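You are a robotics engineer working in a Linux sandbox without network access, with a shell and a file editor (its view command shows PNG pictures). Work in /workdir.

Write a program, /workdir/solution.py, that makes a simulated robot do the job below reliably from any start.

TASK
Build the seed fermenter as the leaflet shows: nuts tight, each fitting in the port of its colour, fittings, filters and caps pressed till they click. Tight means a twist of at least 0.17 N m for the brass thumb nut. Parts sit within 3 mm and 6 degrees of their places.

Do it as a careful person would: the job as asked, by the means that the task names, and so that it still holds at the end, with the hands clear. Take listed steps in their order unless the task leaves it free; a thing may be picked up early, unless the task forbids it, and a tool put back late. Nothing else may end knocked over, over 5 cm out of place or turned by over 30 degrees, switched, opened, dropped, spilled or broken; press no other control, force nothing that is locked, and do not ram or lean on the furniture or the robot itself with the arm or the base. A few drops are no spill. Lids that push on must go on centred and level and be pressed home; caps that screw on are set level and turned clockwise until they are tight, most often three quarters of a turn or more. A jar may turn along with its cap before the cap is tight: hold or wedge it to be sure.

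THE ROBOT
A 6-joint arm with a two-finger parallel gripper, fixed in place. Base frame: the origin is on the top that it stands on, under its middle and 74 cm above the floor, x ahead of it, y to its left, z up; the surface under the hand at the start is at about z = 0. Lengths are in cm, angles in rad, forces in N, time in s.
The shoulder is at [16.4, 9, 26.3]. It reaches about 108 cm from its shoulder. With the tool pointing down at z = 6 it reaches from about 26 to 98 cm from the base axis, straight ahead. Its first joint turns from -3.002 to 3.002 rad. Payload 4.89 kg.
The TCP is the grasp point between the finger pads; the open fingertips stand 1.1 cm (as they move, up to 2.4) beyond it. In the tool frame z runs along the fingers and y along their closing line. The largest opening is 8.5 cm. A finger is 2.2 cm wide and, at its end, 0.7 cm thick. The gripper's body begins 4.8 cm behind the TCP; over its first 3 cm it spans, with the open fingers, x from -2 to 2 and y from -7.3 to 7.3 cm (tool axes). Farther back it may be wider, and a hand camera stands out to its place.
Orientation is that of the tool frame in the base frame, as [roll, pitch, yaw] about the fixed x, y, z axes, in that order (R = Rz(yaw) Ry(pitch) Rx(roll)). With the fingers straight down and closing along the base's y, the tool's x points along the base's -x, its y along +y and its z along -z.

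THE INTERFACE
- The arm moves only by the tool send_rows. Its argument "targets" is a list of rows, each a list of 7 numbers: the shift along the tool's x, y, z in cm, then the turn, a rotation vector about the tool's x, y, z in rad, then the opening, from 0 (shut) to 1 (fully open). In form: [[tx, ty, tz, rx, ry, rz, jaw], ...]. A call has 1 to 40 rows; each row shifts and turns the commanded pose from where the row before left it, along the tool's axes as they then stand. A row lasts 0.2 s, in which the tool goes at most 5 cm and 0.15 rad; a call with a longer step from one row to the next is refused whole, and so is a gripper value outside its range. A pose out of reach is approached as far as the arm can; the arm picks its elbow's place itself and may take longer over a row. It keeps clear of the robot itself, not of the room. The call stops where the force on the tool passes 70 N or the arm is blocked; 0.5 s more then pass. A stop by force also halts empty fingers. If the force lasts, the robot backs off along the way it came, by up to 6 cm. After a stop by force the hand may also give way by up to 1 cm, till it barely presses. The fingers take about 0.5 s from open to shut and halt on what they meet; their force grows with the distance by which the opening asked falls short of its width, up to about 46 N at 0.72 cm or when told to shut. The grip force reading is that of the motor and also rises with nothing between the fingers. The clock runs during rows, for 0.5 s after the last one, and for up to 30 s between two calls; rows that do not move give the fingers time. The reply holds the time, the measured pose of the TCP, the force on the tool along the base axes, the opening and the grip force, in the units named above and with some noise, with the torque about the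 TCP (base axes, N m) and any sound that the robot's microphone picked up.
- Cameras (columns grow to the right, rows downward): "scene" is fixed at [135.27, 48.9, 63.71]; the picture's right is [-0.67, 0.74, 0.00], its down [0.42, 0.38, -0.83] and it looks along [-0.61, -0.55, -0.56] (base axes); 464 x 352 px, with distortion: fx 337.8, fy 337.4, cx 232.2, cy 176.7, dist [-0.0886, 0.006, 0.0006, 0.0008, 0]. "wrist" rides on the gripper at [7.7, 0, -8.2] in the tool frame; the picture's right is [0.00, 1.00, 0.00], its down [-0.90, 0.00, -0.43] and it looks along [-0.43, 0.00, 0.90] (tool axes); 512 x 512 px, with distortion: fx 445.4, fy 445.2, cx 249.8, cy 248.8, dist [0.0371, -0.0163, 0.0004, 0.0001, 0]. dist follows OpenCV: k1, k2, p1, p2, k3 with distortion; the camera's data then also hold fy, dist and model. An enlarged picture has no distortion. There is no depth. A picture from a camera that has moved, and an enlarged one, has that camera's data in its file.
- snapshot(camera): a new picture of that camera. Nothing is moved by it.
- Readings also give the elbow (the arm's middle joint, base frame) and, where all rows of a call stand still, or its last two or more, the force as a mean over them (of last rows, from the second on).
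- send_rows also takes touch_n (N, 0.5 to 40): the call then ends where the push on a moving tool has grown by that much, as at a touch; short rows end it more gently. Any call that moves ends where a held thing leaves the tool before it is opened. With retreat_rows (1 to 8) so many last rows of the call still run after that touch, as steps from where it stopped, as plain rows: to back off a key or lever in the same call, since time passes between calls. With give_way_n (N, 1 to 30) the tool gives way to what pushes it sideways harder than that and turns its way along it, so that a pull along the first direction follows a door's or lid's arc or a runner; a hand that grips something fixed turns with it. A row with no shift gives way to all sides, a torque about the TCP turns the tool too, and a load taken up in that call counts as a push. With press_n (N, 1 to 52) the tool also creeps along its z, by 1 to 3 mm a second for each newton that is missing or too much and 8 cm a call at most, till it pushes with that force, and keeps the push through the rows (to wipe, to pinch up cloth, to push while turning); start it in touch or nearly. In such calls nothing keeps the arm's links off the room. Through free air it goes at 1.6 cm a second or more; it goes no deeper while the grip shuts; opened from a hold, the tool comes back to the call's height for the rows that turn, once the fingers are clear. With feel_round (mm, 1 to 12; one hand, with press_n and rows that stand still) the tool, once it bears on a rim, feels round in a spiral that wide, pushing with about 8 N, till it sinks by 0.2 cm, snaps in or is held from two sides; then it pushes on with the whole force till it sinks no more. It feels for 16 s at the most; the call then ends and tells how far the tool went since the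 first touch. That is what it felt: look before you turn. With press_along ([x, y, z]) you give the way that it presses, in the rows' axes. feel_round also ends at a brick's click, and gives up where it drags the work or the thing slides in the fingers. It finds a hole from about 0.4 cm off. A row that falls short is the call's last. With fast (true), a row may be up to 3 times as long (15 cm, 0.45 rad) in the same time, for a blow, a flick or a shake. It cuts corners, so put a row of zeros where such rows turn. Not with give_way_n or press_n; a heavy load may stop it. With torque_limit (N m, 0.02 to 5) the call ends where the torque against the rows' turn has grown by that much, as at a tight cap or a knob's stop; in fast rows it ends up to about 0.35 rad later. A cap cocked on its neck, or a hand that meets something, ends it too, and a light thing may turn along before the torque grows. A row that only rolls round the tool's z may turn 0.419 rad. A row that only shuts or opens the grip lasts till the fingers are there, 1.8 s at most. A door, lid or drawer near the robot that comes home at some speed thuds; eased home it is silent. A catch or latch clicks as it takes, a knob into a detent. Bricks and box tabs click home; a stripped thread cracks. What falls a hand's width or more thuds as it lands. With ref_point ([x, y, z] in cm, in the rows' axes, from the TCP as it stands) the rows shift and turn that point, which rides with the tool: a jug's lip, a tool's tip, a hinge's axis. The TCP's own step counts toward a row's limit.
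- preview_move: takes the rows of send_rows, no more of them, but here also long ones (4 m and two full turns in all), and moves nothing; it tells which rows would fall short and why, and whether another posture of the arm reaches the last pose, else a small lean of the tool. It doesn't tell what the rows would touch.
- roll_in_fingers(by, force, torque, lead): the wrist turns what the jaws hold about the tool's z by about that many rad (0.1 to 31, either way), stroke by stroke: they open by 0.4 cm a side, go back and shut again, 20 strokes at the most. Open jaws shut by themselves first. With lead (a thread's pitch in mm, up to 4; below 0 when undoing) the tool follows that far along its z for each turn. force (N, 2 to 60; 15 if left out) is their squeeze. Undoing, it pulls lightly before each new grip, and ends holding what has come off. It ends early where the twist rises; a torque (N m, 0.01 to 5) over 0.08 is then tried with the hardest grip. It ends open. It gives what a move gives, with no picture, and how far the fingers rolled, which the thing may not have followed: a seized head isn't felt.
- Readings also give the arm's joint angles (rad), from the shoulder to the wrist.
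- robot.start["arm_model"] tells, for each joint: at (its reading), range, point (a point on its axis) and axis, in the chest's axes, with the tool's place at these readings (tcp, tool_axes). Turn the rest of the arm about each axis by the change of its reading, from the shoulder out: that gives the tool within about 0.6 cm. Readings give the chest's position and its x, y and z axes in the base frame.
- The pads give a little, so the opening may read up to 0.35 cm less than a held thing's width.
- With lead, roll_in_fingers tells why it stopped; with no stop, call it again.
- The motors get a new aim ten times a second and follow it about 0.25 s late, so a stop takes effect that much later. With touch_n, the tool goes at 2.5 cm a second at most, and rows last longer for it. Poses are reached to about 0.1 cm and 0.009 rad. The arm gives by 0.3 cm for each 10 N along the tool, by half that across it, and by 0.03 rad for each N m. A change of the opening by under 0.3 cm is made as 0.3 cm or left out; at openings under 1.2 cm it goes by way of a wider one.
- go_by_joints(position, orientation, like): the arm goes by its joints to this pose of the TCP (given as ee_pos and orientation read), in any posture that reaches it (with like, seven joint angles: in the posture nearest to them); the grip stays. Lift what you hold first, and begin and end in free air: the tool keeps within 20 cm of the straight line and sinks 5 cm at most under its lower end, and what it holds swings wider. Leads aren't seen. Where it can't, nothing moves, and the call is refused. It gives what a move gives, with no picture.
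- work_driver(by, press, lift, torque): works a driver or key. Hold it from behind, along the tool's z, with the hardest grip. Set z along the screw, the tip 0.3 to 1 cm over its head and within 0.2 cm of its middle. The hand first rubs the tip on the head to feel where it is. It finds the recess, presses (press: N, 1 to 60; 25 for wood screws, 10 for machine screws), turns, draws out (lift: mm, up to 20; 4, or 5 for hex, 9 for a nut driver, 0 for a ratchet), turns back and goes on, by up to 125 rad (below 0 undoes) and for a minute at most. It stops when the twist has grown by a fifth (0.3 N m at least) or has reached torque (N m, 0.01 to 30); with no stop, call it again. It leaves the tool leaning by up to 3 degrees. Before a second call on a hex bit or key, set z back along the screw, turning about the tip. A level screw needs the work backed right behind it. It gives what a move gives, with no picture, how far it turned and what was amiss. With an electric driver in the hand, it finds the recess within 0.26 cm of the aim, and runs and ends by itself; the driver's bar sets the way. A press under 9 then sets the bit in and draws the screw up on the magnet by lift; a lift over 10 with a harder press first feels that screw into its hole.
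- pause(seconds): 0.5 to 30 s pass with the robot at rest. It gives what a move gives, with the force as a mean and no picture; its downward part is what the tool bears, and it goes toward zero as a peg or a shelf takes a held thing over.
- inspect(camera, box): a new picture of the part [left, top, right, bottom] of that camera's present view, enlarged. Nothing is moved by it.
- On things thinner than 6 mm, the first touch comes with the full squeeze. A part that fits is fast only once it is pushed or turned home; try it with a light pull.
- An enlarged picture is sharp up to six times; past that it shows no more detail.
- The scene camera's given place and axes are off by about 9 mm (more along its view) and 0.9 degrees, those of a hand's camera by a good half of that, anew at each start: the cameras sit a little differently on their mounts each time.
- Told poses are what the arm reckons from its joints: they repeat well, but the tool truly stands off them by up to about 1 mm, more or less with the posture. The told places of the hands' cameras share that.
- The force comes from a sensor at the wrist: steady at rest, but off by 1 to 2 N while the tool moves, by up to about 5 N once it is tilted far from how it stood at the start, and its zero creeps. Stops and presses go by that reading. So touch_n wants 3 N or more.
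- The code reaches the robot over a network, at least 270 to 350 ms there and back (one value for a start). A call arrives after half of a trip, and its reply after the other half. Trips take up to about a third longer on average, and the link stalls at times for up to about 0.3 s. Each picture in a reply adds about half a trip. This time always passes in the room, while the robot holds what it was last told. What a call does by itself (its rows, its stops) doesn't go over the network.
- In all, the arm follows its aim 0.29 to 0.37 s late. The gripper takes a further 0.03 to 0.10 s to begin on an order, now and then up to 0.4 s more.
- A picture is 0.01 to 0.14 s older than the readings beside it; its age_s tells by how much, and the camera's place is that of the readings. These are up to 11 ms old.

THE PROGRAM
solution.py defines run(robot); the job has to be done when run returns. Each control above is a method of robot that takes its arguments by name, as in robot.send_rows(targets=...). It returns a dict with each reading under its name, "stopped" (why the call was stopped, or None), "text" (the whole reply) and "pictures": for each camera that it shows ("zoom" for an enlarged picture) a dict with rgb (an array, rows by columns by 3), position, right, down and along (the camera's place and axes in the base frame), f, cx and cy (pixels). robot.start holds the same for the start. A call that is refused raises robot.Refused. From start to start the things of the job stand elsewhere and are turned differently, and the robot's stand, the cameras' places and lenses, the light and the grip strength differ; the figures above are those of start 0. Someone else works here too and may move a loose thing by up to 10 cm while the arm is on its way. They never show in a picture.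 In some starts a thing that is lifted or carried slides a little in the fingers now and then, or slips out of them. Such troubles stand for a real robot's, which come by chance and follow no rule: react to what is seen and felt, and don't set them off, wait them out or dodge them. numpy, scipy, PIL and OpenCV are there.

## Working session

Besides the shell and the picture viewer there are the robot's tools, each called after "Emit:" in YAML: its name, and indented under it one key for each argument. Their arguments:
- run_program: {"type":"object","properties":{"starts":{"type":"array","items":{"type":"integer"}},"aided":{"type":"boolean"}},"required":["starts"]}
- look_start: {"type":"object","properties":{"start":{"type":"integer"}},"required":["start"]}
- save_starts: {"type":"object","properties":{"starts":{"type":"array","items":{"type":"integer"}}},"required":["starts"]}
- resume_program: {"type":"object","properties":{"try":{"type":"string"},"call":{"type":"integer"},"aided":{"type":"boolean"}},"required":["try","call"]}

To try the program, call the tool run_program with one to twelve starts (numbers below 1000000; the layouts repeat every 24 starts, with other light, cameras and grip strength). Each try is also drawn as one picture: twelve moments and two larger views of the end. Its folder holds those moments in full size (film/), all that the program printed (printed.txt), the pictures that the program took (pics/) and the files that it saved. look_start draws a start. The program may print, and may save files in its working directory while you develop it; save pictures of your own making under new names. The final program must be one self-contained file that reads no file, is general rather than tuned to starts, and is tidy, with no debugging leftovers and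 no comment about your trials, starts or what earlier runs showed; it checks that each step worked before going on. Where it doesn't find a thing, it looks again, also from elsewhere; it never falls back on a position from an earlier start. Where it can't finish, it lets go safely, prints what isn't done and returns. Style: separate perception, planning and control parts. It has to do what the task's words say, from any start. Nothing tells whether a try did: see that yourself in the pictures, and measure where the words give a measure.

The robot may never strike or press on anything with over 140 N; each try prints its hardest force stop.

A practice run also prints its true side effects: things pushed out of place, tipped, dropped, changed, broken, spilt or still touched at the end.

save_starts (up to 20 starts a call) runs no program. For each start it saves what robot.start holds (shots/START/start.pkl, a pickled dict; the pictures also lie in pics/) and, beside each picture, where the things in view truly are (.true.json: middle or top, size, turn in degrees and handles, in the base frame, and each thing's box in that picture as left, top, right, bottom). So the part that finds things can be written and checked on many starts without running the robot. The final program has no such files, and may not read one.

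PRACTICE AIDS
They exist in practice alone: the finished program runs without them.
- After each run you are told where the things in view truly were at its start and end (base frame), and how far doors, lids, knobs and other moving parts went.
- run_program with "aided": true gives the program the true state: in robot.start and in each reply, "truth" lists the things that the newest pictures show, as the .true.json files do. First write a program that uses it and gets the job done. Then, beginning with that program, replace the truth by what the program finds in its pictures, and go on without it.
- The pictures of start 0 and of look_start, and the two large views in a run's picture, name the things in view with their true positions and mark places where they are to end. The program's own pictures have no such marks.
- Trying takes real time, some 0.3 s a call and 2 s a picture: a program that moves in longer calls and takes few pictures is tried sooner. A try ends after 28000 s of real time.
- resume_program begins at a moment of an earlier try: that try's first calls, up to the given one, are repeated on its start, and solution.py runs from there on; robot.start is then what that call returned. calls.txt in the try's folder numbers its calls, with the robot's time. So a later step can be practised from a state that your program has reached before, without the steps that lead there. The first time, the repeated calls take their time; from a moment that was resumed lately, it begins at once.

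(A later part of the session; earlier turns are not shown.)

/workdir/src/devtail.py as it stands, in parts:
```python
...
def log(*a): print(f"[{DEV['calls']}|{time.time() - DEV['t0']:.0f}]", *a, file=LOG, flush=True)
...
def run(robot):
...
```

```bash
cd /workdir; cat src/p6_build.py
```

```text
# ------------------------------------------------------------------------------------------------
# The job
# ------------------------------------------------------------------------------------------------

NUT_TORQUE = 0.25
SEATED = 0.3
ATTEMPTS = 6


class Builder:
    """Puts the parts in their places, in the leaflet's order."""

    def __init__(self, robot):
        self.shop = Workshop(robot)
        self.arm, self.eye, self.planner = self.shop.arm, self.shop.eye, self.shop.planner
        self.rest_pose = self.arm.pose
        self.ports = self.spare = None
        self.astray = []

    def steps(self):
        """The leaflet, as (what is done, the part, its seat)."""
        thing = self.shop.thing
        vessel, plate = thing(VESSEL), thing(PLATE)

        def on(holder, height, entry, x=0.0, y=0.0):
            return Seat(holder, frame((x, y, height)), entry)

        nuts = [(nut, on(vessel, NUT_SEAT, STUD_TOP - NUT_SEAT, *stud))
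                for nut, stud in zip([other for other in self.shop.things if other.kind is NUT], STUDS)]
        return [
            *[(self.thread_on, thing(kind), on(vessel, COLLAR + height, SPINDLE_TOP - COLLAR - height))
              for kind, height in ((TURBINE, 0), (SLEEVE, 2.4), (IMPELLER, 4.4))],
            (self.click_in, thing(SPINDLE_CAP), on(vessel, COLLAR + 6.8, 0.8)),
            (self.lay_on, thing(SEAL), on(vessel, RIM - 0.6, 0.6)),
            (self.lay_on, plate, on(vessel, POST_TOP, STUD_TOP - POST_TOP)),
            *[(self.set_nut, *nut) for nut in nuts],
            *[(self.run_down, *nut) for nut in nuts],
            *[(self.tighten, *nut) for nut in 2 * nuts[::-1]],
            *[(self.click_in, thing(kind), on(plate, PLATE_THICKNESS, -kind.bottom, *self.ports[kind]))
              for kind in PORT_FITTINGS],
            (self.click_in, thing(CONDENSER), on(plate, BOSS_TOP, 1.2)),
            *[(self.click_in, thing(kind), on(thing(holder), holder.top - 0.9, 0.9))
              for kind, holder in ((SAMPLE_CAP, SAMPLE_PIPE), (INLET_FILTER, SPARGER), (EXHAUST_FILTER, CONDENSER))]]

    # Taking a part to its seat

    def choose_grasp(self, part, seat):
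        """The tool's pose in the part's frame that suits both ends best. Turns the seat to match.

        A part that cannot be taken as it lies is first stood up, or drawn to where there is room for that.
        """
        for _ in range(6):
            choice = self.planner.grasp(part, seat.pose, self.hand_heights(part, seat), self.arm.roll)
            if choice:
                seat.local = seat.local @ upright((0, 0, 0), choice[1])
                return choice[0]
            if part.kind.wall or not self.stand_up(part):
                self.drag(part)
            if not part.hangs:
                self.astray.append(part)
                self.recover()
        raise Trouble(f'the {part.kind.name} does not stay upright')

    @staticmethod
    def hand_heights(part, seat):
        """The heights over its seat that the hand takes a part through."""
        lowest = 0.0 if seat.entry < 3 or part.kind.rest else max(seat.entry - 3.8, 0)
        return lowest, lowest + 1.5, seat.entry + HOVER

    def stand_up(self, part):
        """Turns a fallen part upright, or part of the way: a fitting into its slot, any other on a free place.

        Tells whether there was a way to do so.
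        """
        choice = self.planner.upturn(part, self.eye.bench)
        if choice:
            self.pick(part, choice[0])
            self.spare = choice[1]
            self.set_down()
        return bool(choice)

    def drag(self, part):
        arm, choice = self.arm, None if part.hangs else self.planner.drag(part)
        if choice is None:
            raise Missing(part, 'cannot be reached')
        pose, shift = choice
        arm.grip(0)
        self.shop.travel(moved(pose, 2 * UP))
        arm.settle(moved(pose, 0.7 * UP))
        arm.follow([moved(pose, -0.6 * UP)], 0.15, touch_n=3)
        arm.follow([moved(arm.pose, -0.12 * UP), moved(arm.pose, shift - 0.12 * UP)], 0.4, touch_n=12)
        arm.shift(2 * UP, 1.0)

    def pick(self, part, grasp):
        shop, arm, kind = self.shop, self.arm, part.kind
        arm.grip(kind.width + 2 * PLAY)
        over = part.highest - pad_corners(part.pose @ grasp, kind.width)[:, 2].min() + 0.6
        shop.travel(moved(part.pose @ grasp, APPROACH * UP))
        views = [shop.look_at(part, 1.2)]
        shop.remeasure(part, views, 1.0)
        arm.settle(moved(part.pose @ grasp, min(over, APPROACH - 1) * UP))
        if arm.follow([part.pose @ grasp], 0.4, touch_n=6):
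            raise Missing(part)
        views.append(shop.look_at(part, 0.5))
        shop.remeasure(part, views, 0.3, 0.3)
        arm.grip(0)
        if abs(arm.opening - kind.width + 0.15) > 0.4:
            raise Missing(part)
        held, pose = inverse(views[-1].tool) @ part.pose, arm.pose
        held[1, 3] = inverse(grasp)[1, 3]
        shop.load, self.spare = (part, held), part.pose
        stopped = arm.shift(2.5 * UP, 0.5, touch_n=12)
        shop.check_grip()
        if stopped:
            arm.follow([pose], 0.5, touch_n=20)
            shop.load = None
            raise Missing(part, 'does not come up')
        if part.hangs:
            arm.shift((-1 - kind.bottom) * UP, 1.0)
        shop.measure_load()

    def set_down(self):
        """Sets the load down at its spare place, in the rack or where it can lie."""
        shop, (part, held) = self.shop, self.shop.load
        self.spare = self.planner.resting_place(part, held, self.spare, self.eye.bench)
        if Thing(part.kind, self.spare).hangs:
            slot = Seat(Thing(RACK, self.spare), np.eye(4), -part.kind.bottom)
            shop.travel(self.tool_over(slot, slot.entry + HOVER))
            self.line_up(slot)
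            self.insert(slot, 0.3)
        else:
            shop.travel(moved(self.spare @ inverse(held), HOVER * UP))
            shop.measure_load()
            self.arm.settle(moved(self.spare @ inverse(shop.load[1]), UP))
        self.arm.follow([moved(self.spare @ inverse(shop.load[1]), -0.4 * UP)], 0.2, touch_n=4)
        self.let_go()
        part.pose = shop.settled(part.kind, part.pose)

    def tool_over(self, seat, height):
        """The tool's pose that holds the load this high over the seat."""
        return seat.pose @ frame(height * UP) @ inverse(self.shop.load[1])

    def load_height(self, seat):
        self.shop.check_grip()
        return seat.height(self.arm.pose @ self.shop.load[1])

    def line_up(self, seat):
        """Brings the load just over the seat, till a picture shows the two in line."""
        part = self.shop.load[0]
        for _ in range(3):
            self.arm.settle(self.tool_over(seat, seat.entry + 0.6))
            if not self.shop.measure_load():
                raise Trouble(f'the {part.kind.name} is not seen in the hand')
            error = inverse(seat.pose) @ part.pose
            if norm(apply(error, part.kind.bottom * UP)[:2]) < 0.07 and norm(lean_of(error)) < 0.012:
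                break

    def check_hold(self, seat, grasp):
        """Raises Trouble if the load has turned in the fingers so that the hand no longer has room at the seat."""
        part, held = self.shop.load
        if norm(turn_between(np.eye(4), grasp @ held)) > 0.1 and self.planner.room_over(
                self.tool_over(seat, 0), self.hand_heights(part, seat), part.kind.width + 0.8, (part,)) < 0:
            raise Trouble(f'the {part.kind.name} has turned in the fingers')

    def fetch(self, part, seat):
        """Picks the part up and lines it up over its seat. The plate would hide the vessel, which is seen first."""
        shop = self.shop
        if part.kind is PLATE:
            shop.face(shop.base.middle, 30, 0.0, 0.3)
            shop.remeasure(shop.base, [shop.look_at(shop.base)], 1.0)
        grasp = self.choose_grasp(part, seat)
        self.pick(part, grasp)
        self.check_hold(seat, grasp)
        shop.travel(self.tool_over(seat, seat.entry + HOVER))
        shop.measure_load()
        self.check_hold(seat, grasp)
        if part.kind is not PLATE:
            mouth = apply(seat.pose, (seat.entry + part.kind.bottom - 1) * UP)
            is_bare = not any(thing.mounted and thing.kind.rest for thing in shop.things)
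            lean = 0.02 * (shop.base.kind is PLATE and is_bare)
            shop.remeasure(shop.base, [self.eye.look(mouth, 3), self.eye.look()], 1.0, 0.1, lean)
        self.line_up(seat)

    def lower(self, seat, height, touch=6):
        """Lowers the load to this height over the seat, or till it touches. Returns the height that it got to."""
        now = self.load_height(seat)
        is_over = now > seat.entry + 0.3
        goal = self.tool_over(seat, height) if is_over else moved(self.arm.pose, (height - now) * seat.pose[:3, 2])
        self.arm.follow([goal], 0.2 if now - height < 3.2 else 0.4, touch_n=touch)
        return self.load_height(seat)

    def insert(self, seat, height, most=12):
        """Lowers the load to this height over the seat.

        Where it catches, the hand yields, then feels for the hole, and then pushes, with this force at most.
        """
        arm, caught_at, tries = self.arm, np.inf, 0
        arm.clicked = False
        for _ in range(7):
            now = self.load_height(seat)
            if now > height + 0.2 and not arm.clicked:
                now = self.lower(seat, height)
            if now < height + 0.2 or arm.clicked:
                return
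            caught_at, tries = now, 0 if now < caught_at - 0.3 else tries + 1
            if tries > 3:
                break
            if tries % 2:
                arm.feel_in()
            else:
                arm.press(most if tries else 12, min(now - height - 0.15, 0.3))
        arm.shift((seat.entry + 1 - self.load_height(seat)) * UP, 1.0)
        raise Trouble(f'the {self.shop.load[0].kind.name} does not go into its place')

    def let_go(self):
        part, held = self.shop.load
        self.shop.load, part.pose = None, self.arm.pose @ held
        self.arm.grip(part.kind.width + 0.8)
        self.arm.shift(APPROACH * UP, 1.5)

    def check_seated(self, part, seat, allowance=SEATED):
        part.mounted = False
        part.mounted = self.shop.sits_down(part, seat, allowance)
        if not part.mounted:
            raise Trouble(f'the {part.kind.name} does not sit down')

    # The kinds of step

    def thread_on(self, part, seat):
        """Takes a part down the spindle as far as the hand goes into the vessel, and lets it slide home."""
        if not part.mounted:
            self.fetch(part, seat)
            self.insert(seat, seat.entry - 0.8)
            stack = [self.shop.thing(kind) for kind in (TURBINE, SLEEVE, IMPELLER)]
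            heights = np.arange(self.load_height(seat) - 0.2, 0, -0.2)
            clear = [self.planner.room_over(self.tool_over(seat, height), [0], part.kind.width + 0.8, stack) > 0.3
                     for height in heights] + [False]
            if clear[0]:
                self.lower(seat, heights[np.argmin(clear) - 1], 8)
            self.let_go()
        self.check_seated(part, seat)

    def lay_on(self, part, seat):
        if not part.mounted:
            self.fetch(part, seat)
            if seat.entry > 1:
                self.insert(seat, seat.entry - 0.8)
            self.lower(seat, -0.2, 5)
            self.let_go()
        self.check_seated(part, seat)

    def click_in(self, part, seat):
        """Presses a part home: in the grip as far as that holds, and then from above."""
        arm = self.arm
        if not part.mounted:
            self.fetch(part, seat)
            if seat.entry > 3:
                self.insert(seat, seat.entry - 0.8)
            self.insert(seat, 0.25, 26)
            arm.press(26)
            self.let_go()
            self.check_seated(part, seat, SEATED if arm.clicked else 2 * SEATED)
        if not arm.clicked:
            self.press_from_above(part)
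            self.check_seated(part, seat)
        if not arm.clicked:
            raise Trouble(f'the {part.kind.name} does not click')

    def press_from_above(self, part):
        arm = self.arm
        arm.grip(0)
        pose = self.planner.stance(apply(part.pose, (part.kind.top + fingertip(0)) * UP), 0, [part], arm.roll)
        self.shop.travel(moved(pose, 1.5 * UP))
        arm.settle(moved(pose, 0.4 * UP))
        arm.follow([moved(pose, -0.4 * UP)], 0.15, touch_n=4)
        arm.press(52)
        arm.shift(2 * UP)
        arm.grip(part.kind.width + 0.8)

    def set_nut(self, nut, seat):
        if not nut.mounted:
            self.fetch(nut, seat)
            self.insert(seat, 0.6)
            self.let_go()
        self.check_seated(nut, seat, 0.8)

    def spin(self, nut, seat, strokes):
        """Turns the nut by so many long strokes with a light grip, or till it resists."""
        arm, shop = self.arm, self.shop
        if not nut.mounted:
            self.set_nut(nut, seat)
        arm.grip(NUT.width + 0.9)
        shop.travel(self.planner.stance(nut.middle + APPROACH * UP, arm.opening, [nut], -WRIST_SWING))
        shop.remeasure(shop.base, [self.eye.look()], 0.5, 0.1, 0.02)
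        arm.twist(-WRIST_SWING - arm.roll)
        place = apply(seat.pose, seat.height(nut.pose) * UP + holding(NUT, 0, 0, 0)[:3, 3])
        pose = frame(place, heading(yaw_of(arm.pose @ frame(axes=DOWNWARD))))
        arm.settle(moved(pose, 1.6 * UP))
        if arm.follow([pose], 0.4, touch_n=6):
            raise Trouble('the fingers do not get round a nut')
        for _ in range(strokes):
            arm.grip(NUT.width - 0.2)
            resisted = arm.twist(2 * WRIST_SWING, THREAD_PITCH, torque_limit=0.08)
            arm.grip(NUT.width + 0.9)
            if resisted:
                return
            arm.twist(-WRIST_SWING - arm.roll)

    def run_down(self, nut, seat):
        """Brings a nut down to just over the plate, which one nut alone would tip."""
        for _ in range(2):
            self.spin(nut, seat, round((seat.height(nut.pose) - 0.12) / THREAD_PITCH))
            self.arm.shift(APPROACH * UP)
            self.check_seated(nut, seat, 0.8)
            if seat.height(nut.pose) < SEATED:
                break

    def tighten(self, nut, seat):
        self.spin(nut, seat, 6)
        is_tight = any(self.arm.tighten(NUT_TORQUE) for _ in range(3))
        self.arm.shift(APPROACH * UP)
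        self.check_seated(nut, seat, 0.8)
        if not is_tight or seat.height(nut.pose) > SEATED:
            raise Trouble('a nut does not get tight')

    # Going through the job

    def free_hand(self):
        """Lifts the hand clear, and puts what it holds back where it was taken from."""
        shop, arm = self.shop, self.arm
        shop.check_grip()
        if shop.load:
            arm.shift(max(3, 1.5 - shop.load[0].kind.bottom) * UP, 1.0)
            self.set_down()
        else:
            arm.grip(min(max(arm.opening, 1.5) + 0.8, FULL_OPENING))
            arm.shift(APPROACH * UP, 1.5)

    def recover(self, part=None, seat=None):
        """Frees the hand, and looks again for whatever has gone astray: first on its seat, if it was let go there."""
        self.free_hand()
        while self.astray:
            self.arm.grip(FULL_OPENING)
            if self.astray[0] is not part:
                self.shop.find_again(self.astray[0])
            elif not self.shop.is_on_seat(part, seat):
                self.shop.find_again(part)
                part.mounted = seat.holds(part.pose)
            self.astray.pop(0)

    def attempt(self, action, *arguments):
        for number in range(1, ATTEMPTS + 1):
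            try:
                if number > 1:
                    self.recover(*arguments)
                return action(*arguments)
            except Trouble as trouble:
                if isinstance(trouble, Lost) or number == ATTEMPTS:
                    raise
                if isinstance(trouble, Missing) and trouble.thing not in self.astray:
                    self.astray.append(trouble.thing)

    def prepare(self):
        """Calibrates the camera, reads the colours of the ports and finds all the parts."""
        self.arm.grip(FULL_OPENING)
        if self.ports is None:
            self.ports = self.shop.calibrate()
            self.shop.thing(VESSEL).mounted = True
        self.shop.survey([thing for thing in self.shop.things if thing.pose is None and thing.kind is not RACK])
        self.shop.note_rack()

    def build(self):
        steps = None
        try:
            self.attempt(self.prepare)
            steps = self.steps()
            while steps:
                self.attempt(*steps[0])
                steps.pop(0)
            print('The fermenter is built.')
        except (Trouble, ArithmeticError, ValueError, cv2.error) as trouble:
            left = ', '.join(dict.fromkeys(part.kind.name for _, part, _ in steps)) if steps else 'all parts'
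            print(f'Stopped, as {trouble}. Not done: {left}.')
        try:
            self.free_hand()
            self.shop.travel(moved(self.rest_pose, 5 * UP))
        except Trouble as trouble:
            print(f'The hand could not be taken clear: {trouble}.')


def run(robot):
    Builder(robot).build()
```

```bash
cd /workdir; cat src/devtail.py; cat x5.py; cat build.sh; cat dev2.py; cat ed.py
```

```text
# ================= DEV ONLY =================
import pickle, time, json, os, glob, traceback
np.set_printoptions(suppress=True, linewidth=200, precision=3)
LOG = open('log.txt', 'a')
DEV = dict(calls=0, views=[], fits=[], t0=time.time(), job=None)
CFG = json.load(open('/workdir/cfg.json'))
def log(*a): print(f"[{DEV['calls']}|{time.time() - DEV['t0']:.0f}]", *a, file=LOG, flush=True)
def p6(T): return np.r_[T[:3, 3], np.degrees(lean_of(T)[:2]), np.degrees(yaw_of(T))]
def d6(a, b): return np.r_[(b - a)[:3, 3], np.degrees(turn_between(a, b))]
def shape_name(s): return next((k.name for k in ALL_PARTS if s in (k.shape, k.whole)), '?')
class Spy:
    def __init__(s, robot): s.robot, s.start, s.Refused = robot, robot.start, robot.Refused
    def __getattr__(s, name):
        def call(**kw):
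            r = getattr(s.robot, name)(**kw); DEV['calls'] += 1
            if r.get('truth'): DEV['truth'] = r['truth']; DEV.setdefault('all', {}).update({(t['name'], round(t['centre'][0] / 3), round(t['centre'][1] / 3)): t for t in r['truth'] if 'centre' in t})
            if name in ('inspect', 'snapshot') and 'heard' in r['text']: log('    heard in picture', r['text'].partition('heard')[2][:40])
            if name not in ('inspect', 'snapshot'):
                opts = {k: v for k, v in kw.items() if k not in ('targets', 'press_along')}
                rows = np.array(kw.get('targets', [[0] * 7]))
                extra = [l for l in r['text'].split('\n') if l.split(':')[0] not in ('t', 'ee_pos', 'orientation', 'force', 'ft_torque', 'opening', 'grip_force', 'joint angles', 'elbow', 'chest position', 'chest axes', 'mean force', "joints allow a turn about the tool's z of") and l.strip()]
                if opts or extra or r['stopped'] or CFG.get('all') or abs(r['force'][2]) > 5:
                    log('   ', name, len(rows), rows[:, :3].sum(0), opts, '-> z %.2f' % r['ee_pos'][2], 'F', r.get('mean force', r['force']), 'T', r['ft_torque'], 'o', r['opening'], 'g', r['grip_force'], (r['stopped'] or '')[:70], [e for e in extra if not e.startswith('stopped')] or '')
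            return r
        return call
def patch(cls, name):
    old = getattr(cls, name)
    def deco(f):
        setattr(cls, name, lambda *a, **k: f(old, *a, **k))
    return deco
@patch(Eye, 'look')
def _(old, s, *a, **k):
    v = old(s, *a, **k); v.n = DEV['calls']
    pickle.dump(dict(rgb=v.rgb, opening=v.opening, focal=v.focal, centre=v.centre, size=v.size, tool=v.tool, n=v.n, mount=s.mount, bench_colour=s.bench_colour, bench=s.bench), open('views.pkl', 'ab'))
    return v
@patch(Eye, 'fit')
def _(old, s, shape, pose, views, spread, spans=None, others=(), *a, **k):
    P, q = old(s, shape, pose, views, spread, spans, others, *a, **k)
    if not DEV.get('mute'): pickle.dump(dict(name=shape_name(shape), whole=any(k.whole is shape for k in ALL_PARTS), start=pose, pose=P, q=q, views=[v.n for v in views], others=[(o.kind.name, o.pose) for o in others], mount=s.mount), open('fits.pkl', 'ab'))
    DEV.setdefault('qs', []).append(q)
    if not DEV.get('quiet') and not DEV.get('mute'): log('    fit', shape_name(shape), [v.n for v in views], 'q %.2f' % q, 'd', d6(pose, P), 'at', p6(P))
    return P, q
@patch(Workshop, 'identify')
def _(old, s, kind, position, *a):
    DEV['quiet'] = True; t, q = old(s, kind, position, *a); DEV['quiet'] = False
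    d = [norm(np.array(x['centre'][:2]) - t.pose[:2, 3]) for x in DEV.get('all', {}).values() if kind.name in x['name']]
    log('  identify', kind.name, position[:2], '->', t.pose[:2, 3], 'q %.2f' % q, 'off %.1f' % min(d) if d else ''); return t, q
@patch(Eye, 'calibrate')
def _(old, s, *a):
    DEV['quiet'] = True; poses, q = old(s, *a); DEV['quiet'] = False
    log('  calibrate', d6(np.eye(4), inverse(MOUNT) @ s.mount), [p6(p) for p in poses], 'q %.2f' % q); return poses, q
@patch(Builder, 'choose_grasp')
def _(old, s, thing, *a):
    t = time.time(); r = old(s, thing, *a); T = thing.pose @ r
    log('  grasp', thing.kind.name, 'yaw %.0f tilt %.0f' % (np.degrees(np.arctan2(-T[0, 1], T[1, 1])), np.degrees(np.arccos(min(1, -T[2, 2])))), '%.1fs' % (time.time() - t)); return r
@patch(Workshop, 'gauge')
def _(old, s, thing, seat, view):
    DEV['quiet'] = True; DEV['qs'] = []; r = old(s, thing, seat, view); DEV['quiet'] = False
    tr = [(t['centre'], t.get('foot_top_z'), t.get('tilt')) for t in DEV.get('truth', []) if thing.kind.name.split()[-1] in t['name'] and 'centre' in t and norm(np.array(t['centre'][:2]) - thing.pose[:2, 3]) < 1.5]
    log('  gauge', thing.kind.name, 'None' if r is None else '%.2f lean %.1f' % (seat.height(r), np.degrees(norm(lean_of(r)))), 'q', np.array(DEV['qs']).round(2), tr or ''); return r
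def truth_of(kind):
    words = kind.name.split()
    return [(t['name'], t['centre'], t.get('tilt')) for t in DEV.get('truth', []) if 'centre' in t and all(w in t['name'] for w in words[-1:]) and (len(words) < 2 or words[-1] not in ('cap', 'filter', 'probe') or words[0] in t['name'])]
def tell(kind, pose): return 'None' if pose is None else '%s lean %.0f low %.2f' % (Thing(kind, pose).middle.round(1), np.degrees(norm(lean_of(pose))), Thing(kind, pose).lowest)
@patch(Eye, 'attitudes')
def _(old, s, kind, point, view, others):
    DEV['mute'] = True; t = time.time(); r = old(s, kind, point, view, others); DEV['mute'] = False
    log('  attitudes', view.n, point.round(1), tell(kind, r[0]), 'ev %.0f' % s.evidence(kind.whole or kind.shape, r[0], [view], others), '%.0fs' % (time.time() - t)); return r
@patch(Workshop, 'examine')
def _(old, s, kind, *a):
    DEV['quiet'] = True; DEV['qs'] = []; r = old(s, kind, *a); DEV['quiet'] = False
    log('  EXAMINE', kind.name, tell(kind, r), 'q %.2f' % DEV['qs'][-1], truth_of(kind)); return r
@patch(Planner, 'upturn')
def _(old, s, thing, *a):
    r = old(s, thing, *a); tl = lambda T: round(np.degrees(np.arccos(min(1, -T[2, 2]))) * np.sign(T[2, 0] + 1e-9))
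    log('  UPTURN', thing.kind.name, r and (tl(thing.pose @ r[0]), tl(r[1] @ r[0]), tell(thing.kind, r[1]))); return r
@patch(Planner, 'drag')
def _(old, s, thing):
    t = time.time(); r = old(s, thing); log('  DRAG', thing.kind.name, r and (r[0][:3, 3], r[0][:3, 2], r[1]), '%.0fs' % (time.time() - t)); return r
@patch(Workshop, 'measure_load')
def _(old, s):
    DEV['quiet'] = True; DEV['qs'] = []; before = s.load
    try: r = old(s)
    finally: DEV['quiet'] = False
    log('    in hand', before[0].kind.name, 'q %.2f>%.2f' % (DEV['qs'][0], max(DEV['qs'])), 'd', d6(before[1], s.load[1]).round(2)); return r
@patch(Builder, 'lower')
def _(old, s, seat, height, *a):
    r = old(s, seat, height, *a); log('  lower to %.2f got %.2f' % (height, r)); return r
@patch(Trouble, '__init__')
def _(old, s, *a): old(s, *a); log('!! TROUBLE', *a)
class Halt(BaseException): pass
def checkpoint(job, tag):
    sh = job.shop
    st = dict(things=[{k: v for k, v in vars(t).items() if k != 'kind'} for t in sh.things], eye={k: v for k, v in vars(job.eye).items() if k not in ('robot', 'arm')},
              arm={k: v for k, v in vars(job.arm).items() if k not in ('robot', 'reply')}, ports={k.name: v for k, v in job.ports.items()},
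              load=sh.load and (sh.things.index(sh.load[0]), sh.load[1]), start=DEV['start'], tag=tag, step=DEV.get('step', 0))
    pickle.dump(st, open('ck%04d.pkl' % DEV['calls'], 'wb')); log('== CHECKPOINT', tag, 'real %.0fs' % (time.time() - DEV['t0']), 't', job.arm.reply['t'])
@patch(Builder, 'attempt')
def _(old, s, action, *a):
    if not a: return None if DEV.get('state') else old(s, action)
    DEV['step'] = DEV.get('step', -1) + 1
    if DEV['step'] < DEV.get('state', {}).get('step', 0) or DEV['step'] in CFG.get('skip', []): return
    checkpoint(s, '%d %s %s' % (DEV['step'], action.__name__, a[0].kind.name))
    if CFG.get('stop') == DEV['step']: raise Halt()
    return old(s, action, *a)
@patch(Builder, '__init__')
def _(old, s, robot):
    st = DEV.get('state')
    if st: now, robot.start = robot.start, st['start']
    old(s, robot); DEV['job'] = s
    if st:
        for t, d in zip(s.shop.things, st['things']): vars(t).update(d)
        vars(s.eye).update(st['eye']); s.arm.reply = now; vars(s.arm).update(st['arm'])
        s.ports = {k: st['ports'][k.name] for k in PORT_FITTINGS}
        s.shop.load = st['load'] and (s.shop.things[st['load'][0]], st['load'][1])
_run = run
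def run(robot):
    robot = Spy(robot); DEV['start'] = robot.start
    for f in glob.glob('/workdir/shots/*/start.pkl'):
        n = f.split('/')[-2]
        if n in CFG and np.allclose(pickle.load(open(f, 'rb'))['pictures']['scene']['position'], robot.start['pictures']['scene']['position']): CFG.update(CFG[n])
    if robot.start['t'] > 0:
        run_no, call = CFG['resume']
        DEV['state'] = pickle.load(open('/workdir/runs/' + run_no + '/ck%04d.pkl' % call, 'rb')); DEV['start'] = DEV['state']['start']; DEV['calls'] = call
    try:
        if CFG.get('script'):
            job = Builder(robot); exec(open('/workdir/' + CFG['script']).read(), {**globals(), 'job': job, 'robot': robot})
        else: _run(robot)
    except Halt: log('halted')
    except Exception: log(''.join(l for l in traceback.format_exc().splitlines(True) if '^^' not in l and 'old' not in l)[-900:]); print('EXC')
    log('TRUTH', [(t['name'], t.get('centre')) for t in DEV.get('truth', [])])
    log('END real %.0fs' % (time.time() - DEV['t0']))
# full build (without running the nuts down) in which each part is dropped once on its way
shop, arm, eye, P = job.shop, job.arm, job.eye, job.planner
def main(job=job, shop=shop, arm=arm, P=P):
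    rng = np.random.default_rng(CFG.get('seed', 0)); armed = set(); travel = shop.travel
    def dropping(goal):
        if shop.load and shop.load[0] in armed:
            part, held = shop.load; armed.discard(part)
            path = P.route(arm.pose, goal, arm.opening, shop.load)
            ks = [i for i, p in enumerate(path) if i >= 1 and (part.kind not in (TURBINE, SLEEVE, IMPELLER, SPINDLE_CAP) or norm((p - shop.thing(VESSEL).pose)[:2, 3]) > 8)] or [1]
            k = ks[int(len(ks) * rng.uniform(0.1, 1))]
            def send(rows, **o):
                rows = list(rows)
                while len(rows) > 40: Arm.send(arm, rows[:20]); rows = rows[20:]
                return arm.note(arm.call('send_rows', targets=[[*map(float, r), 0.0 if i < len(rows) - 2 else 0.6] for i, r in enumerate(rows)]))
            arm.send = send; arm.follow(path[:k + 1]); del arm.send
            log('DROPPED', part.kind.name, (arm.pose @ held)[:3, 3].round(1), '%d/%d' % (k, len(path))); arm.grip(0); shop.check_grip()
        return travel(goal)
    shop.travel = dropping
    job.attempt(job.prepare); failed = set()
    for action, part, seat in job.steps():
        if action in (job.run_down, job.tighten) or seat.holder in failed or (failed and part.kind in (SLEEVE, IMPELLER, SPINDLE_CAP)):
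            DEV['step'] += 1
            if action not in (job.run_down, job.tighten): failed.add(part)
            continue
        if rng.uniform() < CFG.get('share', {}).get(part.kind.name, 1): armed.add(part)
        try: job.attempt(action, part, seat); log('DONE', part.kind.name)
        except Trouble as t:
            log('FAILED', part.kind.name, t, truth_of(part.kind)); failed.add(part)
            try: job.free_hand()
            except Trouble: shop.load = None
            job.astray.clear(); arm.grip(FULL_OPENING)
            if shop.base.pose is None: return
main()
#!/bin/bash
# build.sh [final] | build.sh '{"stop":"sleeve","resume":[10,120],"script":"x.py"}'
cd /workdir
if [ "$1" = final ]; then cat src/p[0-9]*.py > solution.py; else cat src/p[0-9]*.py src/devtail.py > solution.py; echo "${1:-{\}}" > cfg.json; fi
python3 -m py_compile solution.py && rm -rf __pycache__
import pickle,glob,time,os,sys,json
import numpy as np,cv2
np.set_printoptions(suppress=True,linewidth=200,precision=3)
for f in sorted(glob.glob('/workdir/src/p[0-9]*.py')): exec(compile(open(f).read(),f,'exec'))
def last(k=1): return sorted(glob.glob('/workdir/runs/*'))[-k]
def rundir(run=None): return last() if run is None else glob.glob('/workdir/runs/%03d_*'%run)[0] if isinstance(run,int) else '/workdir/runs/%03d_start%d'%run if isinstance(run,tuple) else run
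def load(run=None): return pickle.load(open(rundir(run)+'/shots.pkl','rb'))
def show(ims,cols=4,size=400,out='/workdir/v/a.png',labels=None):
    rows=(len(ims)+cols-1)//cols
    M=np.zeros((rows*size,cols*size,3),np.uint8)
    for k,i in enumerate(ims):
        if isinstance(i,dict): i=i['rgb']
        if hasattr(i,'rgb'): i=i.rgb
        s=size/max(i.shape[:2]); i=cv2.resize(np.ascontiguousarray(i),None,fx=s,fy=s,interpolation=cv2.INTER_AREA if s<1 else cv2.INTER_CUBIC)[:size,:size].copy()
        if labels: cv2.putText(i,str(labels[k]),(3,14),0,0.45,(255,255,0),1)
        M[k//cols*size:k//cols*size+i.shape[0],k%cols*size:k%cols*size+i.shape[1]]=i
    cv2.imwrite(out,M[...,::-1])
def overlay(eye,shape,pose,view,others=()):
    s=Sight(view,shape,lambda x:np.linalg.inv(eye.camera(view))@pose,eye.veil(view,others))
    im=cv2.resize(view.rgb,None,fx=2,fy=2,interpolation=cv2.INTER_CUBIC)
    if s.linearise(np.zeros(1)):
        o,w=s.offsets(0.02)
        for u,o,w,sc in zip(s.at,o,w,s.scale):
            cv2.circle(im,tuple(np.round((u*2+0.5)*8).astype(int)),20,(0,255,0) if w>0.3 and abs(o)<max(1.3/sc,0.02) else (255,0,255),-1,cv2.LINE_AA,3)
    return im
def _all(path):
    out=[]
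    with open(path,'rb') as f:
        while True:
            try: out.append(pickle.load(f))
            except EOFError: return out
def views(run=None):
    V={}
    for d in _all(rundir(run)+'/views.pkl'):
        v=View.__new__(View); vars(v).update(d); v.tensors={}; V[v.n]=v
    return V
def fits(run=None): return _all(rundir(run)+'/fits.pkl')
KIND={k.name:k for k in (*ALL_PARTS,RACK)}
def eye_for(v):
    e=Eye.__new__(Eye); e.mount=v.mount; e.bench=v.bench; e.bench_colour=v.bench_colour; return e
def show_fits(run,ns,cols=4,size=480):
    V=views(run); ims=[];L=[]
    for n in ns:
        F=[f for f in fits(run) if n in f['views'] and f['name'] in KIND]; v=V[n]
        if not F: ims.append(v.rgb); L.append(str(n)); continue
        f=F[-1] if len(F)<4 else max(F,key=lambda f:f['q']); e=eye_for(v); e.mount=f['mount']
        ims.append(overlay(e,KIND[f['name']].whole if f.get('whole') else KIND[f['name']].shape,f['pose'],v,[Thing(KIND[k],p) for k,p in f['others']])); L.append('%d %s %.2f'%(n,f['name'],f['q']))
    show(ims,cols,size,labels=L)
def job_at(run,call):
    st=pickle.load(open(rundir(run)+'/ck%04d.pkl'%call,'rb'))
    class R: start=st['start']
    s=Builder(R)
    for t, d in zip(s.shop.things, st['things']): vars(t).update(d)
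    vars(s.eye).update(st['eye']); vars(s.arm).update(st['arm'])
    s.ports = {k: st['ports'][k.name] for k in PORT_FITTINGS}
    s.shop.load = st['load'] and (s.shop.things[st['load'][0]], st['load'][1])
    return s
def sub(path, old, new, count=1):
    path='/workdir/src/'+path; s=open(path).read()
    assert old in s, (path, old[:60])
    open(path,'w').write(s.replace(old,new) if count==0 else s.replace(old,new,count))
def between(path, a, b, new):
    """replace from the start of a up to (not including) b"""
    path='/workdir/src/'+path; s=open(path).read()
    i=s.index(a); j=s.index(b,i+1) if b else len(s)
    open(path,'w').write(s[:i]+new+s[j:])
```

```bash
cd /workdir; sed -i 's/if not e.startswith(.stopped.)\]/if not e.startswith("stopped") and "so far" not in e]/' src/devtail.py; grep -n "so far" src/devtail.py | cut -c1-80; cat > lg.sh <<'E'
#!/bin/bash
# lg.sh run[_start] [grep pattern] : compact log
cd /workdir; r=${1%%_*}; s=${1#*_}; [ "$s" = "$1" ] && s='*'
for d in runs/$(printf %03d $r)_start$s; do echo "## $d"
sed -E "s/\[?'[^']*so far[^']*'\]?//" $d/log.txt | grep -E "${2:-.}"  | sed -E 's/ +/ /g; s/\[ /[/g; s/ \]/]/g' | cut -c1-${W:-230}; done
E
./lg.sh 28_6 | awk '/CHECKPOINT 2 /{p=1} p' | head -90
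```

```text
25:                    log('   ', name, len(rows), rows[:, :3].sum(0), opts, '->
[93|160] == CHECKPOINT 2 thread_on impeller real 160s t 140.3
[93|161] grasp impeller yaw -73 tilt 0 0.6s
[96|165] fit impeller [96] q 0.76 d [0.055 0.046 0.028 0. 0. 0.113] at [97.327 10.111 0.152 0. 0. 82.277]
[97|167] send_rows 4 [0.15 0.08 3.73] {'touch_n': 12} -> z 5.71 F [0.6, -0.2, 0.0] T [0.03, 0.1, 0.01] o 2.69 g 0.1 
[98|168] send_rows 4 [0.01 -0.02 1.23] {'touch_n': 6} -> z 4.47 F [0.4, 0.2, 0.1] T [-0.03, 0.06, 0.0] o 2.69 g 0.1 
[99|169] fit impeller [99] q 0.01 d [-0.029 -0.269 0.008 0. 0. -0.532] at [97.298 9.841 0.16 0. 0. 81.745]
[99|169] !! TROUBLE the impeller is not where it was
[105|262] attitudes 105 [102.5 12.2 1.3] [102.5 12.4 1.3] lean 0 low 0.13 ev 90 86s
[107|357] attitudes 107 [102.6 12.4 1.3] [102.6 12.4 1.3] lean 0 low 0.11 ev 97 80s
[109|451] attitudes 109 [102.6 12.4 1.3] [102.5 12.4 1.3] lean 0 low 0.12 ev 87 76s
[109|451] EXAMINE impeller [102.6 12.4 1.3] lean 0 low 0.12 q 0.71 [('teal impeller', [102.5, 12.3, 1.2], 0)]
[109|453] grasp impeller yaw 7 tilt 15 1.5s
[112|469] fit impeller [112] q 0.77 d [0.04 -0.058 -0.006 0. 0. -0.289] at [102.605 12.338 0.118 0. 0. 81.898]
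[113|471] send_rows 4 [0.98 0.01 3.76] {'touch_n': 12} -> z 5.73 F [-0.2, 0.7, 1.0] T [-0.1, 0.02, -0.03] o 2.73 g 0.1 
[114|472] send_rows 3 [0.22 -0.04 1.06] {'touch_n': 6} -> z 4.66 F [0.4, 0.8, 0.6] T [-0.11, 0.09, -0.04] o 2.73 g 0.1 
[115|473] fit impeller [115] q 0.75 d [0.006 -0.012 0.023 0. 0. -0.023] at [102.611 12.326 0.141 0. 0. 81.875]
[115|474] fit impeller [112, 115] q 0.74 d [-0.038 0.001 0.028 0. 0. 0.103] at [102.573 12.327 0.169 0. 0. 81.978]
[116|475] !! TROUBLE the impeller is not where it was
[122|542] attitudes 122 [102.8 12.1 1.3] [102.9 12.3 1.4] lean 0 low 0.17 ev 91 58s
[124|640] attitudes 124 [102.9 12.4 1.3] [103. 12.4 1.3] lean 0 low 0.12 ev 95 80s
[126|717] attitudes 126 [102.9 12.4 1.3] [102.9 12.4 1.3] lean 0 low 0.09 ev 83 59s
[126|717] EXAMINE impeller [102.9 12.4 1.3] lean 0 low 0.12 q 0.81 [('teal impeller', [102.8, 12.3, 1.2], 0)]
[126|718] grasp impeller yaw 5 tilt 15 0.9s
[129|737] fit impeller [129] q 0.78 d [0.011 -0.007 -0.007 0. 0. -0.024] at [102.949 12.349 0.117 0. 0. 89.816]
[130|739] send_rows 4 [1.04 0. 3.69] {'touch_n': 12} -> z 5.82 F [0.3, 0.2, 0.2] T [-0.04, 0.05, -0.01] o 2.77 g 0.0 
[131|740] send_rows 3 [0.27 0.06 1.14] {'touch_n': 6} -> z 4.64 F [1.2, 0.5, 0.5] T [-0.08, 0.18, -0.02] o 2.77 g 0.1 
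[132|740] fit impeller [132] q 0.68 d [0.004 -0.049 0.03 0. 0. 0.024] at [102.953 12.3 0.147 0. 0. 89.84]
[132|740] fit impeller [129, 132] q 0.50 d [-0.047 0.028 0.039 0. 0. 0.425] at [102.906 12.328 0.186 0. 0. 90.265]
[133|742] send_rows 2 [0. 0. 0.] {} -> z 4.85 F [-0.28, 0.48, 2.85] T [0.05, 0.02, 0.0] o 0.0 g 39.7 stopped in row 2: the force on the tool passed its limit at 70 N (the 
[133|742] !! TROUBLE the impeller is not where it was
[134|743] send_rows 2 [0. 0. 0.] {} -> z 4.92 F [0.47, 0.24, 0.07] T [-0.02, 0.07, -0.01] o 2.26 g 0.1 
[135|744] send_rows 4 [-1.34 0.03 -4.82] {} -> z 9.97 F [0.3, 0.2, -0.4] T [-0.03, 0.02, -0.02] o 2.26 g 0.0 
[136|745] send_rows 2 [0. 0. 0.] {} -> z 9.94 F [0.31, 0.23, -0.38] T [-0.04, 0.02, -0.02] o 8.5 g 0.1 
[137|746] send_rows 9 [12.69 0.83 -24.02] {} -> z 30.32 F [0.7, -0.1, 0.4] T [0.03, 0.11, -0.01] o 8.5 g 0.0 
[139|786] attitudes 139 [103.7 12.8 1.3] [103.7 13.1 1.3] lean 0 low 0.14 ev 87 38s
[140|799] send_rows 10 [-8.47 -9.97 18.09] {} -> z 14.22 F [0.3, 0.0, 0.5] T [-0.04, 0.03, 0.01] o 8.5 g 0.1 
[141|847] attitudes 141 [103.8 13.2 1.2] [103.8 13.1 1.3] lean 0 low 0.14 ev 101 47s
[142|862] send_rows 22 [5.57 12.9 -1.12] {} -> z 10.01 F [-0.5, 0.3, 0.7] T [0.05, -0.02, 0.03] o 8.5 g 0.0 
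[143|909] attitudes 143 [103.8 13.1 1.3] [103.7 13.2 1.3] lean 0 low 0.10 ev 61 45s
[143|909] EXAMINE impeller [103.8 13.1 1.3] lean 0 low 0.12 q 0.77 [('teal impeller', [103.7, 13.3, 1.2], 0)]
[143|909] grasp impeller yaw -154 tilt 20 0.4s
[144|923] send_rows 2 [0. 0. 0.] {} -> z 10.01 F [-0.12, -0.22, 0.64] T [0.11, 0.05, 0.0] o 2.77 g 0.1 
[145|925] send_rows 14 [-5.27 5.9 4.04] {} -> z 9.73 F [0.1, 0.2, 0.3] T [-0.05, 0.03, -0.01] o 2.77 g 0.1 
[146|926] fit impeller [146] q 0.83 d [-0.014 -0.026 -0.008 0. 0. 0.041] at [103.766 13.115 0.117 0. 0. 36.073]
[147|928] send_rows 4 [-1.33 0.04 3.61] {'touch_n': 12} -> z 5.82 F [-0.1, 0.1, 0.4] T [-0.03, 0.0, -0.01] o 2.77 g 0.2 
[148|929] send_rows 3 [-0.38 0.04 1.07] {'touch_n': 6} -> z 4.73 F [0.1, 0.1, 0.9] T [-0.06, 0.06, -0.01] o 2.77 g 0.0 
[149|930] fit impeller [149] q 0.87 d [-0.023 -0.002 0.009 0. 0. -0.042] at [103.742 13.113 0.126 0. 0. 36.031]
[149|930] fit impeller [146, 149] q 0.79 d [0.016 0.006 0.04 0. 0. -0.115] at [103.759 13.118 0.165 0. 0. 35.916]
[150|932] send_rows 2 [0. 0. 0.] {} -> z 4.99 F [0.11, -0.06, 3.83] T [-0.01, 0.02, -0.01] o 0.0 g 45.8 
[150|932] !! TROUBLE the impeller is not where it was
[151|933] send_rows 2 [0. 0. 0.] {} -> z 5.00 F [0.41, 0.22, 0.37] T [-0.04, 0.12, 0.0] o 2.26 g 0.0 
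[152|934] send_rows 4 [1.72 -0.02 -4.7] {} -> z 9.69 F [0.3, 0.1, 0.4] T [-0.03, 0.05, -0.01] o 2.26 g 0.1 
[153|935] send_rows 2 [0. 0. 0.] {} -> z 9.66 F [0.04, 0.08, 0.56] T [-0.06, 0.05, -0.02] o 8.5 g 0.0 
[154|939] send_rows 23 [9.8 -10.77 -24.1] {} -> z 30.40 F [0.9, 0.1, 0.2] T [-0.02, 0.13, -0.02] o 8.5 g 0.1 
[156|996] attitudes 156 [104. 12.9 1.3] [104. 13.2 1.3] lean 0 low 0.12 ev 86 55s
[157|1012] send_rows 10 [-3.01 -12.16 18.02] {} -> z 12.64 F [0.6, -0.5, 1.3] T [-0.05, 0.12, 0.04] o 8.5 g 0.0 
[158|1069] attitudes 158 [104.1 13.2 1.2] [104.1 13.2 1.3] lean 1 low 0.14 ev 92 55s
[159|1083] send_rows 13 [-1.94 9.32 -0.] {} -> z 14.11 F [-0.5, -0.6, -0.2] T [0.09, -0.07, 0.01] o 8.5 g 0.0 
[160|1121] attitudes 160 [104.1 13.2 1.3] [104. 13.2 1.3] lean 1 low 0.13 ev 97 37s
[160|1121] EXAMINE impeller [104.1 13.2 1.3] lean 0 low 0.12 q 0.68 [('teal impeller', [104.0, 13.4, 1.2], 0)]
[160|1121] grasp impeller yaw -160 tilt 20 0.2s
[161|1137] send_rows 2 [0. 0. 0.] {} -> z 14.10 F [0.11, -0.44, -0.25] T [0.07, 0.05, -0.01] o 2.77 g 0.0 
[162|1139] send_rows 16 [-3.02 3.3 5.42] {} -> z 9.69 F [0.0, 0.1, 1.1] T [-0.07, 0.06, -0.01] o 2.77 g 0.1 
[163|1140] fit impeller [163] q 0.85 d [-0.052 0.021 -0.015 0. 0. -0.259] at [104.049 13.191 0.109 0. 0. 34.748]
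[164|1142] send_rows 4 [-1.35 -0.01 3.58] {'touch_n': 12} -> z 5.88 F [0.2, -0.1, 1.7] T [-0.04, 0.1, 0.0] o 2.77 g 0.1 
[165|1142] send_rows 3 [-0.41 -0.01 1.12] {'touch_n': 6} -> z 4.63 F [0.0, -0.1, 1.4] T [-0.03, 0.06, -0.02] o 2.77 g 0.1 
[166|1143] fit impeller [166] q 0.85 d [0.006 -0. 0.012 0. 0. -0.106] at [104.055 13.191 0.121 0. 0. 34.642]
[166|1143] fit impeller [163, 166] q 0.85 d [-0.006 -0.001 -0.017 0. 0. 0.066] at [104.049 13.19 0.105 0. 0. 34.708]
[167|1144] send_rows 2 [0. 0. 0.] {} -> z 5.11 F [-0.09, 0.37, 6.3] T [-0.05, 0.06, -0.03] o 0.0 g 44.7 
[167|1144] !! TROUBLE the impeller is not where it was
[168|1146] send_rows 2 [0. 0. 0.] {} -> z 5.10 F [-0.25, 0.14, 0.94] T [-0.05, -0.07, -0.05] o 2.26 g 0.1 
[169|1147] send_rows 4 [1.72 -0.01 -4.7] {} -> z 9.69 F [0.0, 0.0, 0.3] T [0.0, 0.01, -0.02] o 2.26 g 0.1 
[170|1147] send_rows 2 [0. 0. 0.] {} -> z 9.68 F [-0.07, -0.07, 0.19] T [0.01, 0.0, -0.02] o 8.5 g 0.0 
[171|1150] send_rows 24 [9.15 -10.5 -24.2] {} -> z 30.30 F [-0.5, -0.3, 1.0] T [0.04, -0.03, -0.01] o 8.5 g 0.1 
[173|1188] attitudes 173 [104.1 13.9 1.3] [104.2 14.3 1.3] lean 0 low 0.13 ev 85 37s
[174|1203] send_rows 10 [-3.38 -11.33 18.09] {} -> z 12.67 F [-0.4, -0.4, 1.0] T [-0.04, 0.0, 0.0] o 8.5 g 0.0 
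[175|1233] attitudes 175 [104.3 14.3 1.2] [104.2 14.2 1.3] lean 2 low 0.08 ev 83 29s
[176|1245] send_rows 13 [-1.83 9.34 0.11] {} -> z 14.03 F [-0.1, -0.3, -0.2] T [0.06, -0.02, 0.0] o 8.5 g 0.1 
[177|1279] attitudes 177 [104.3 14.3 1.2] [104.2 14.3 1.3] lean 0 low 0.11 ev 100 33s
[177|1280] EXAMINE impeller [104.3 14.2 1.3] lean 0 low 0.12 q 0.80 [('teal impeller', [104.1, 14.4, 1.2], 0)]
[177|1280] grasp impeller yaw -161 tilt 20 0.4s
[178|1296] send_rows 2 [0. 0. 0.] {} -> z 14.05 F [0.17, -0.33, -0.08] T [0.1, -0.01, 0.01] o 2.73 g 0.0 
[179|1298] send_rows 16 [-3.11 3.37 5.4] {} -> z 9.64 F [0.2, 0.0, 0.5] T [-0.03, 0.06, 0.0] o 2.73 g 0.1 
[180|1299] fit impeller [180] q 0.85 d [-0.091 0.008 -0.004 0. 0. -0.17] at [104.18 14.252 0.121 0. 0. 28.735]
[181|1300] send_rows 4 [-1.31 -0.06 3.55] {'touch_n': 12} -> z 5.88 F [0.4, 0.2, 0.9] T [-0.06, 0.1, 0.0] o 2.73 g 0.0 
[182|1301] send_rows 3 [-0.42 -0.06 1.11] {'touch_n': 6} -> z 4.64 F [0.3, -0.7, 0.5] T [0.07, 0.08, 0.04] o 2.73 g 0.1 
[183|1302] fit impeller [183] q 0.87 d [0.018 -0.019 -0.01 0. 0. -0.058] at [104.198 14.233 0.111 0. 0. 28.677]
[183|1302] fit impeller [180, 183] q 0.79 d [-0.018 0.006 -0.034 0. 0. -0.087] at [104.18 14.238 0.077 0. 0. 28.59]
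[184|1303] send_rows 2 [0. 0. 0.] {} -> z 4.72 F [0.26, -0.49, 2.21] T [0.06, 0.06, 0.04] o 0.0 g 43.2 
[184|1303] !! TROUBLE the impeller is not where it was
```

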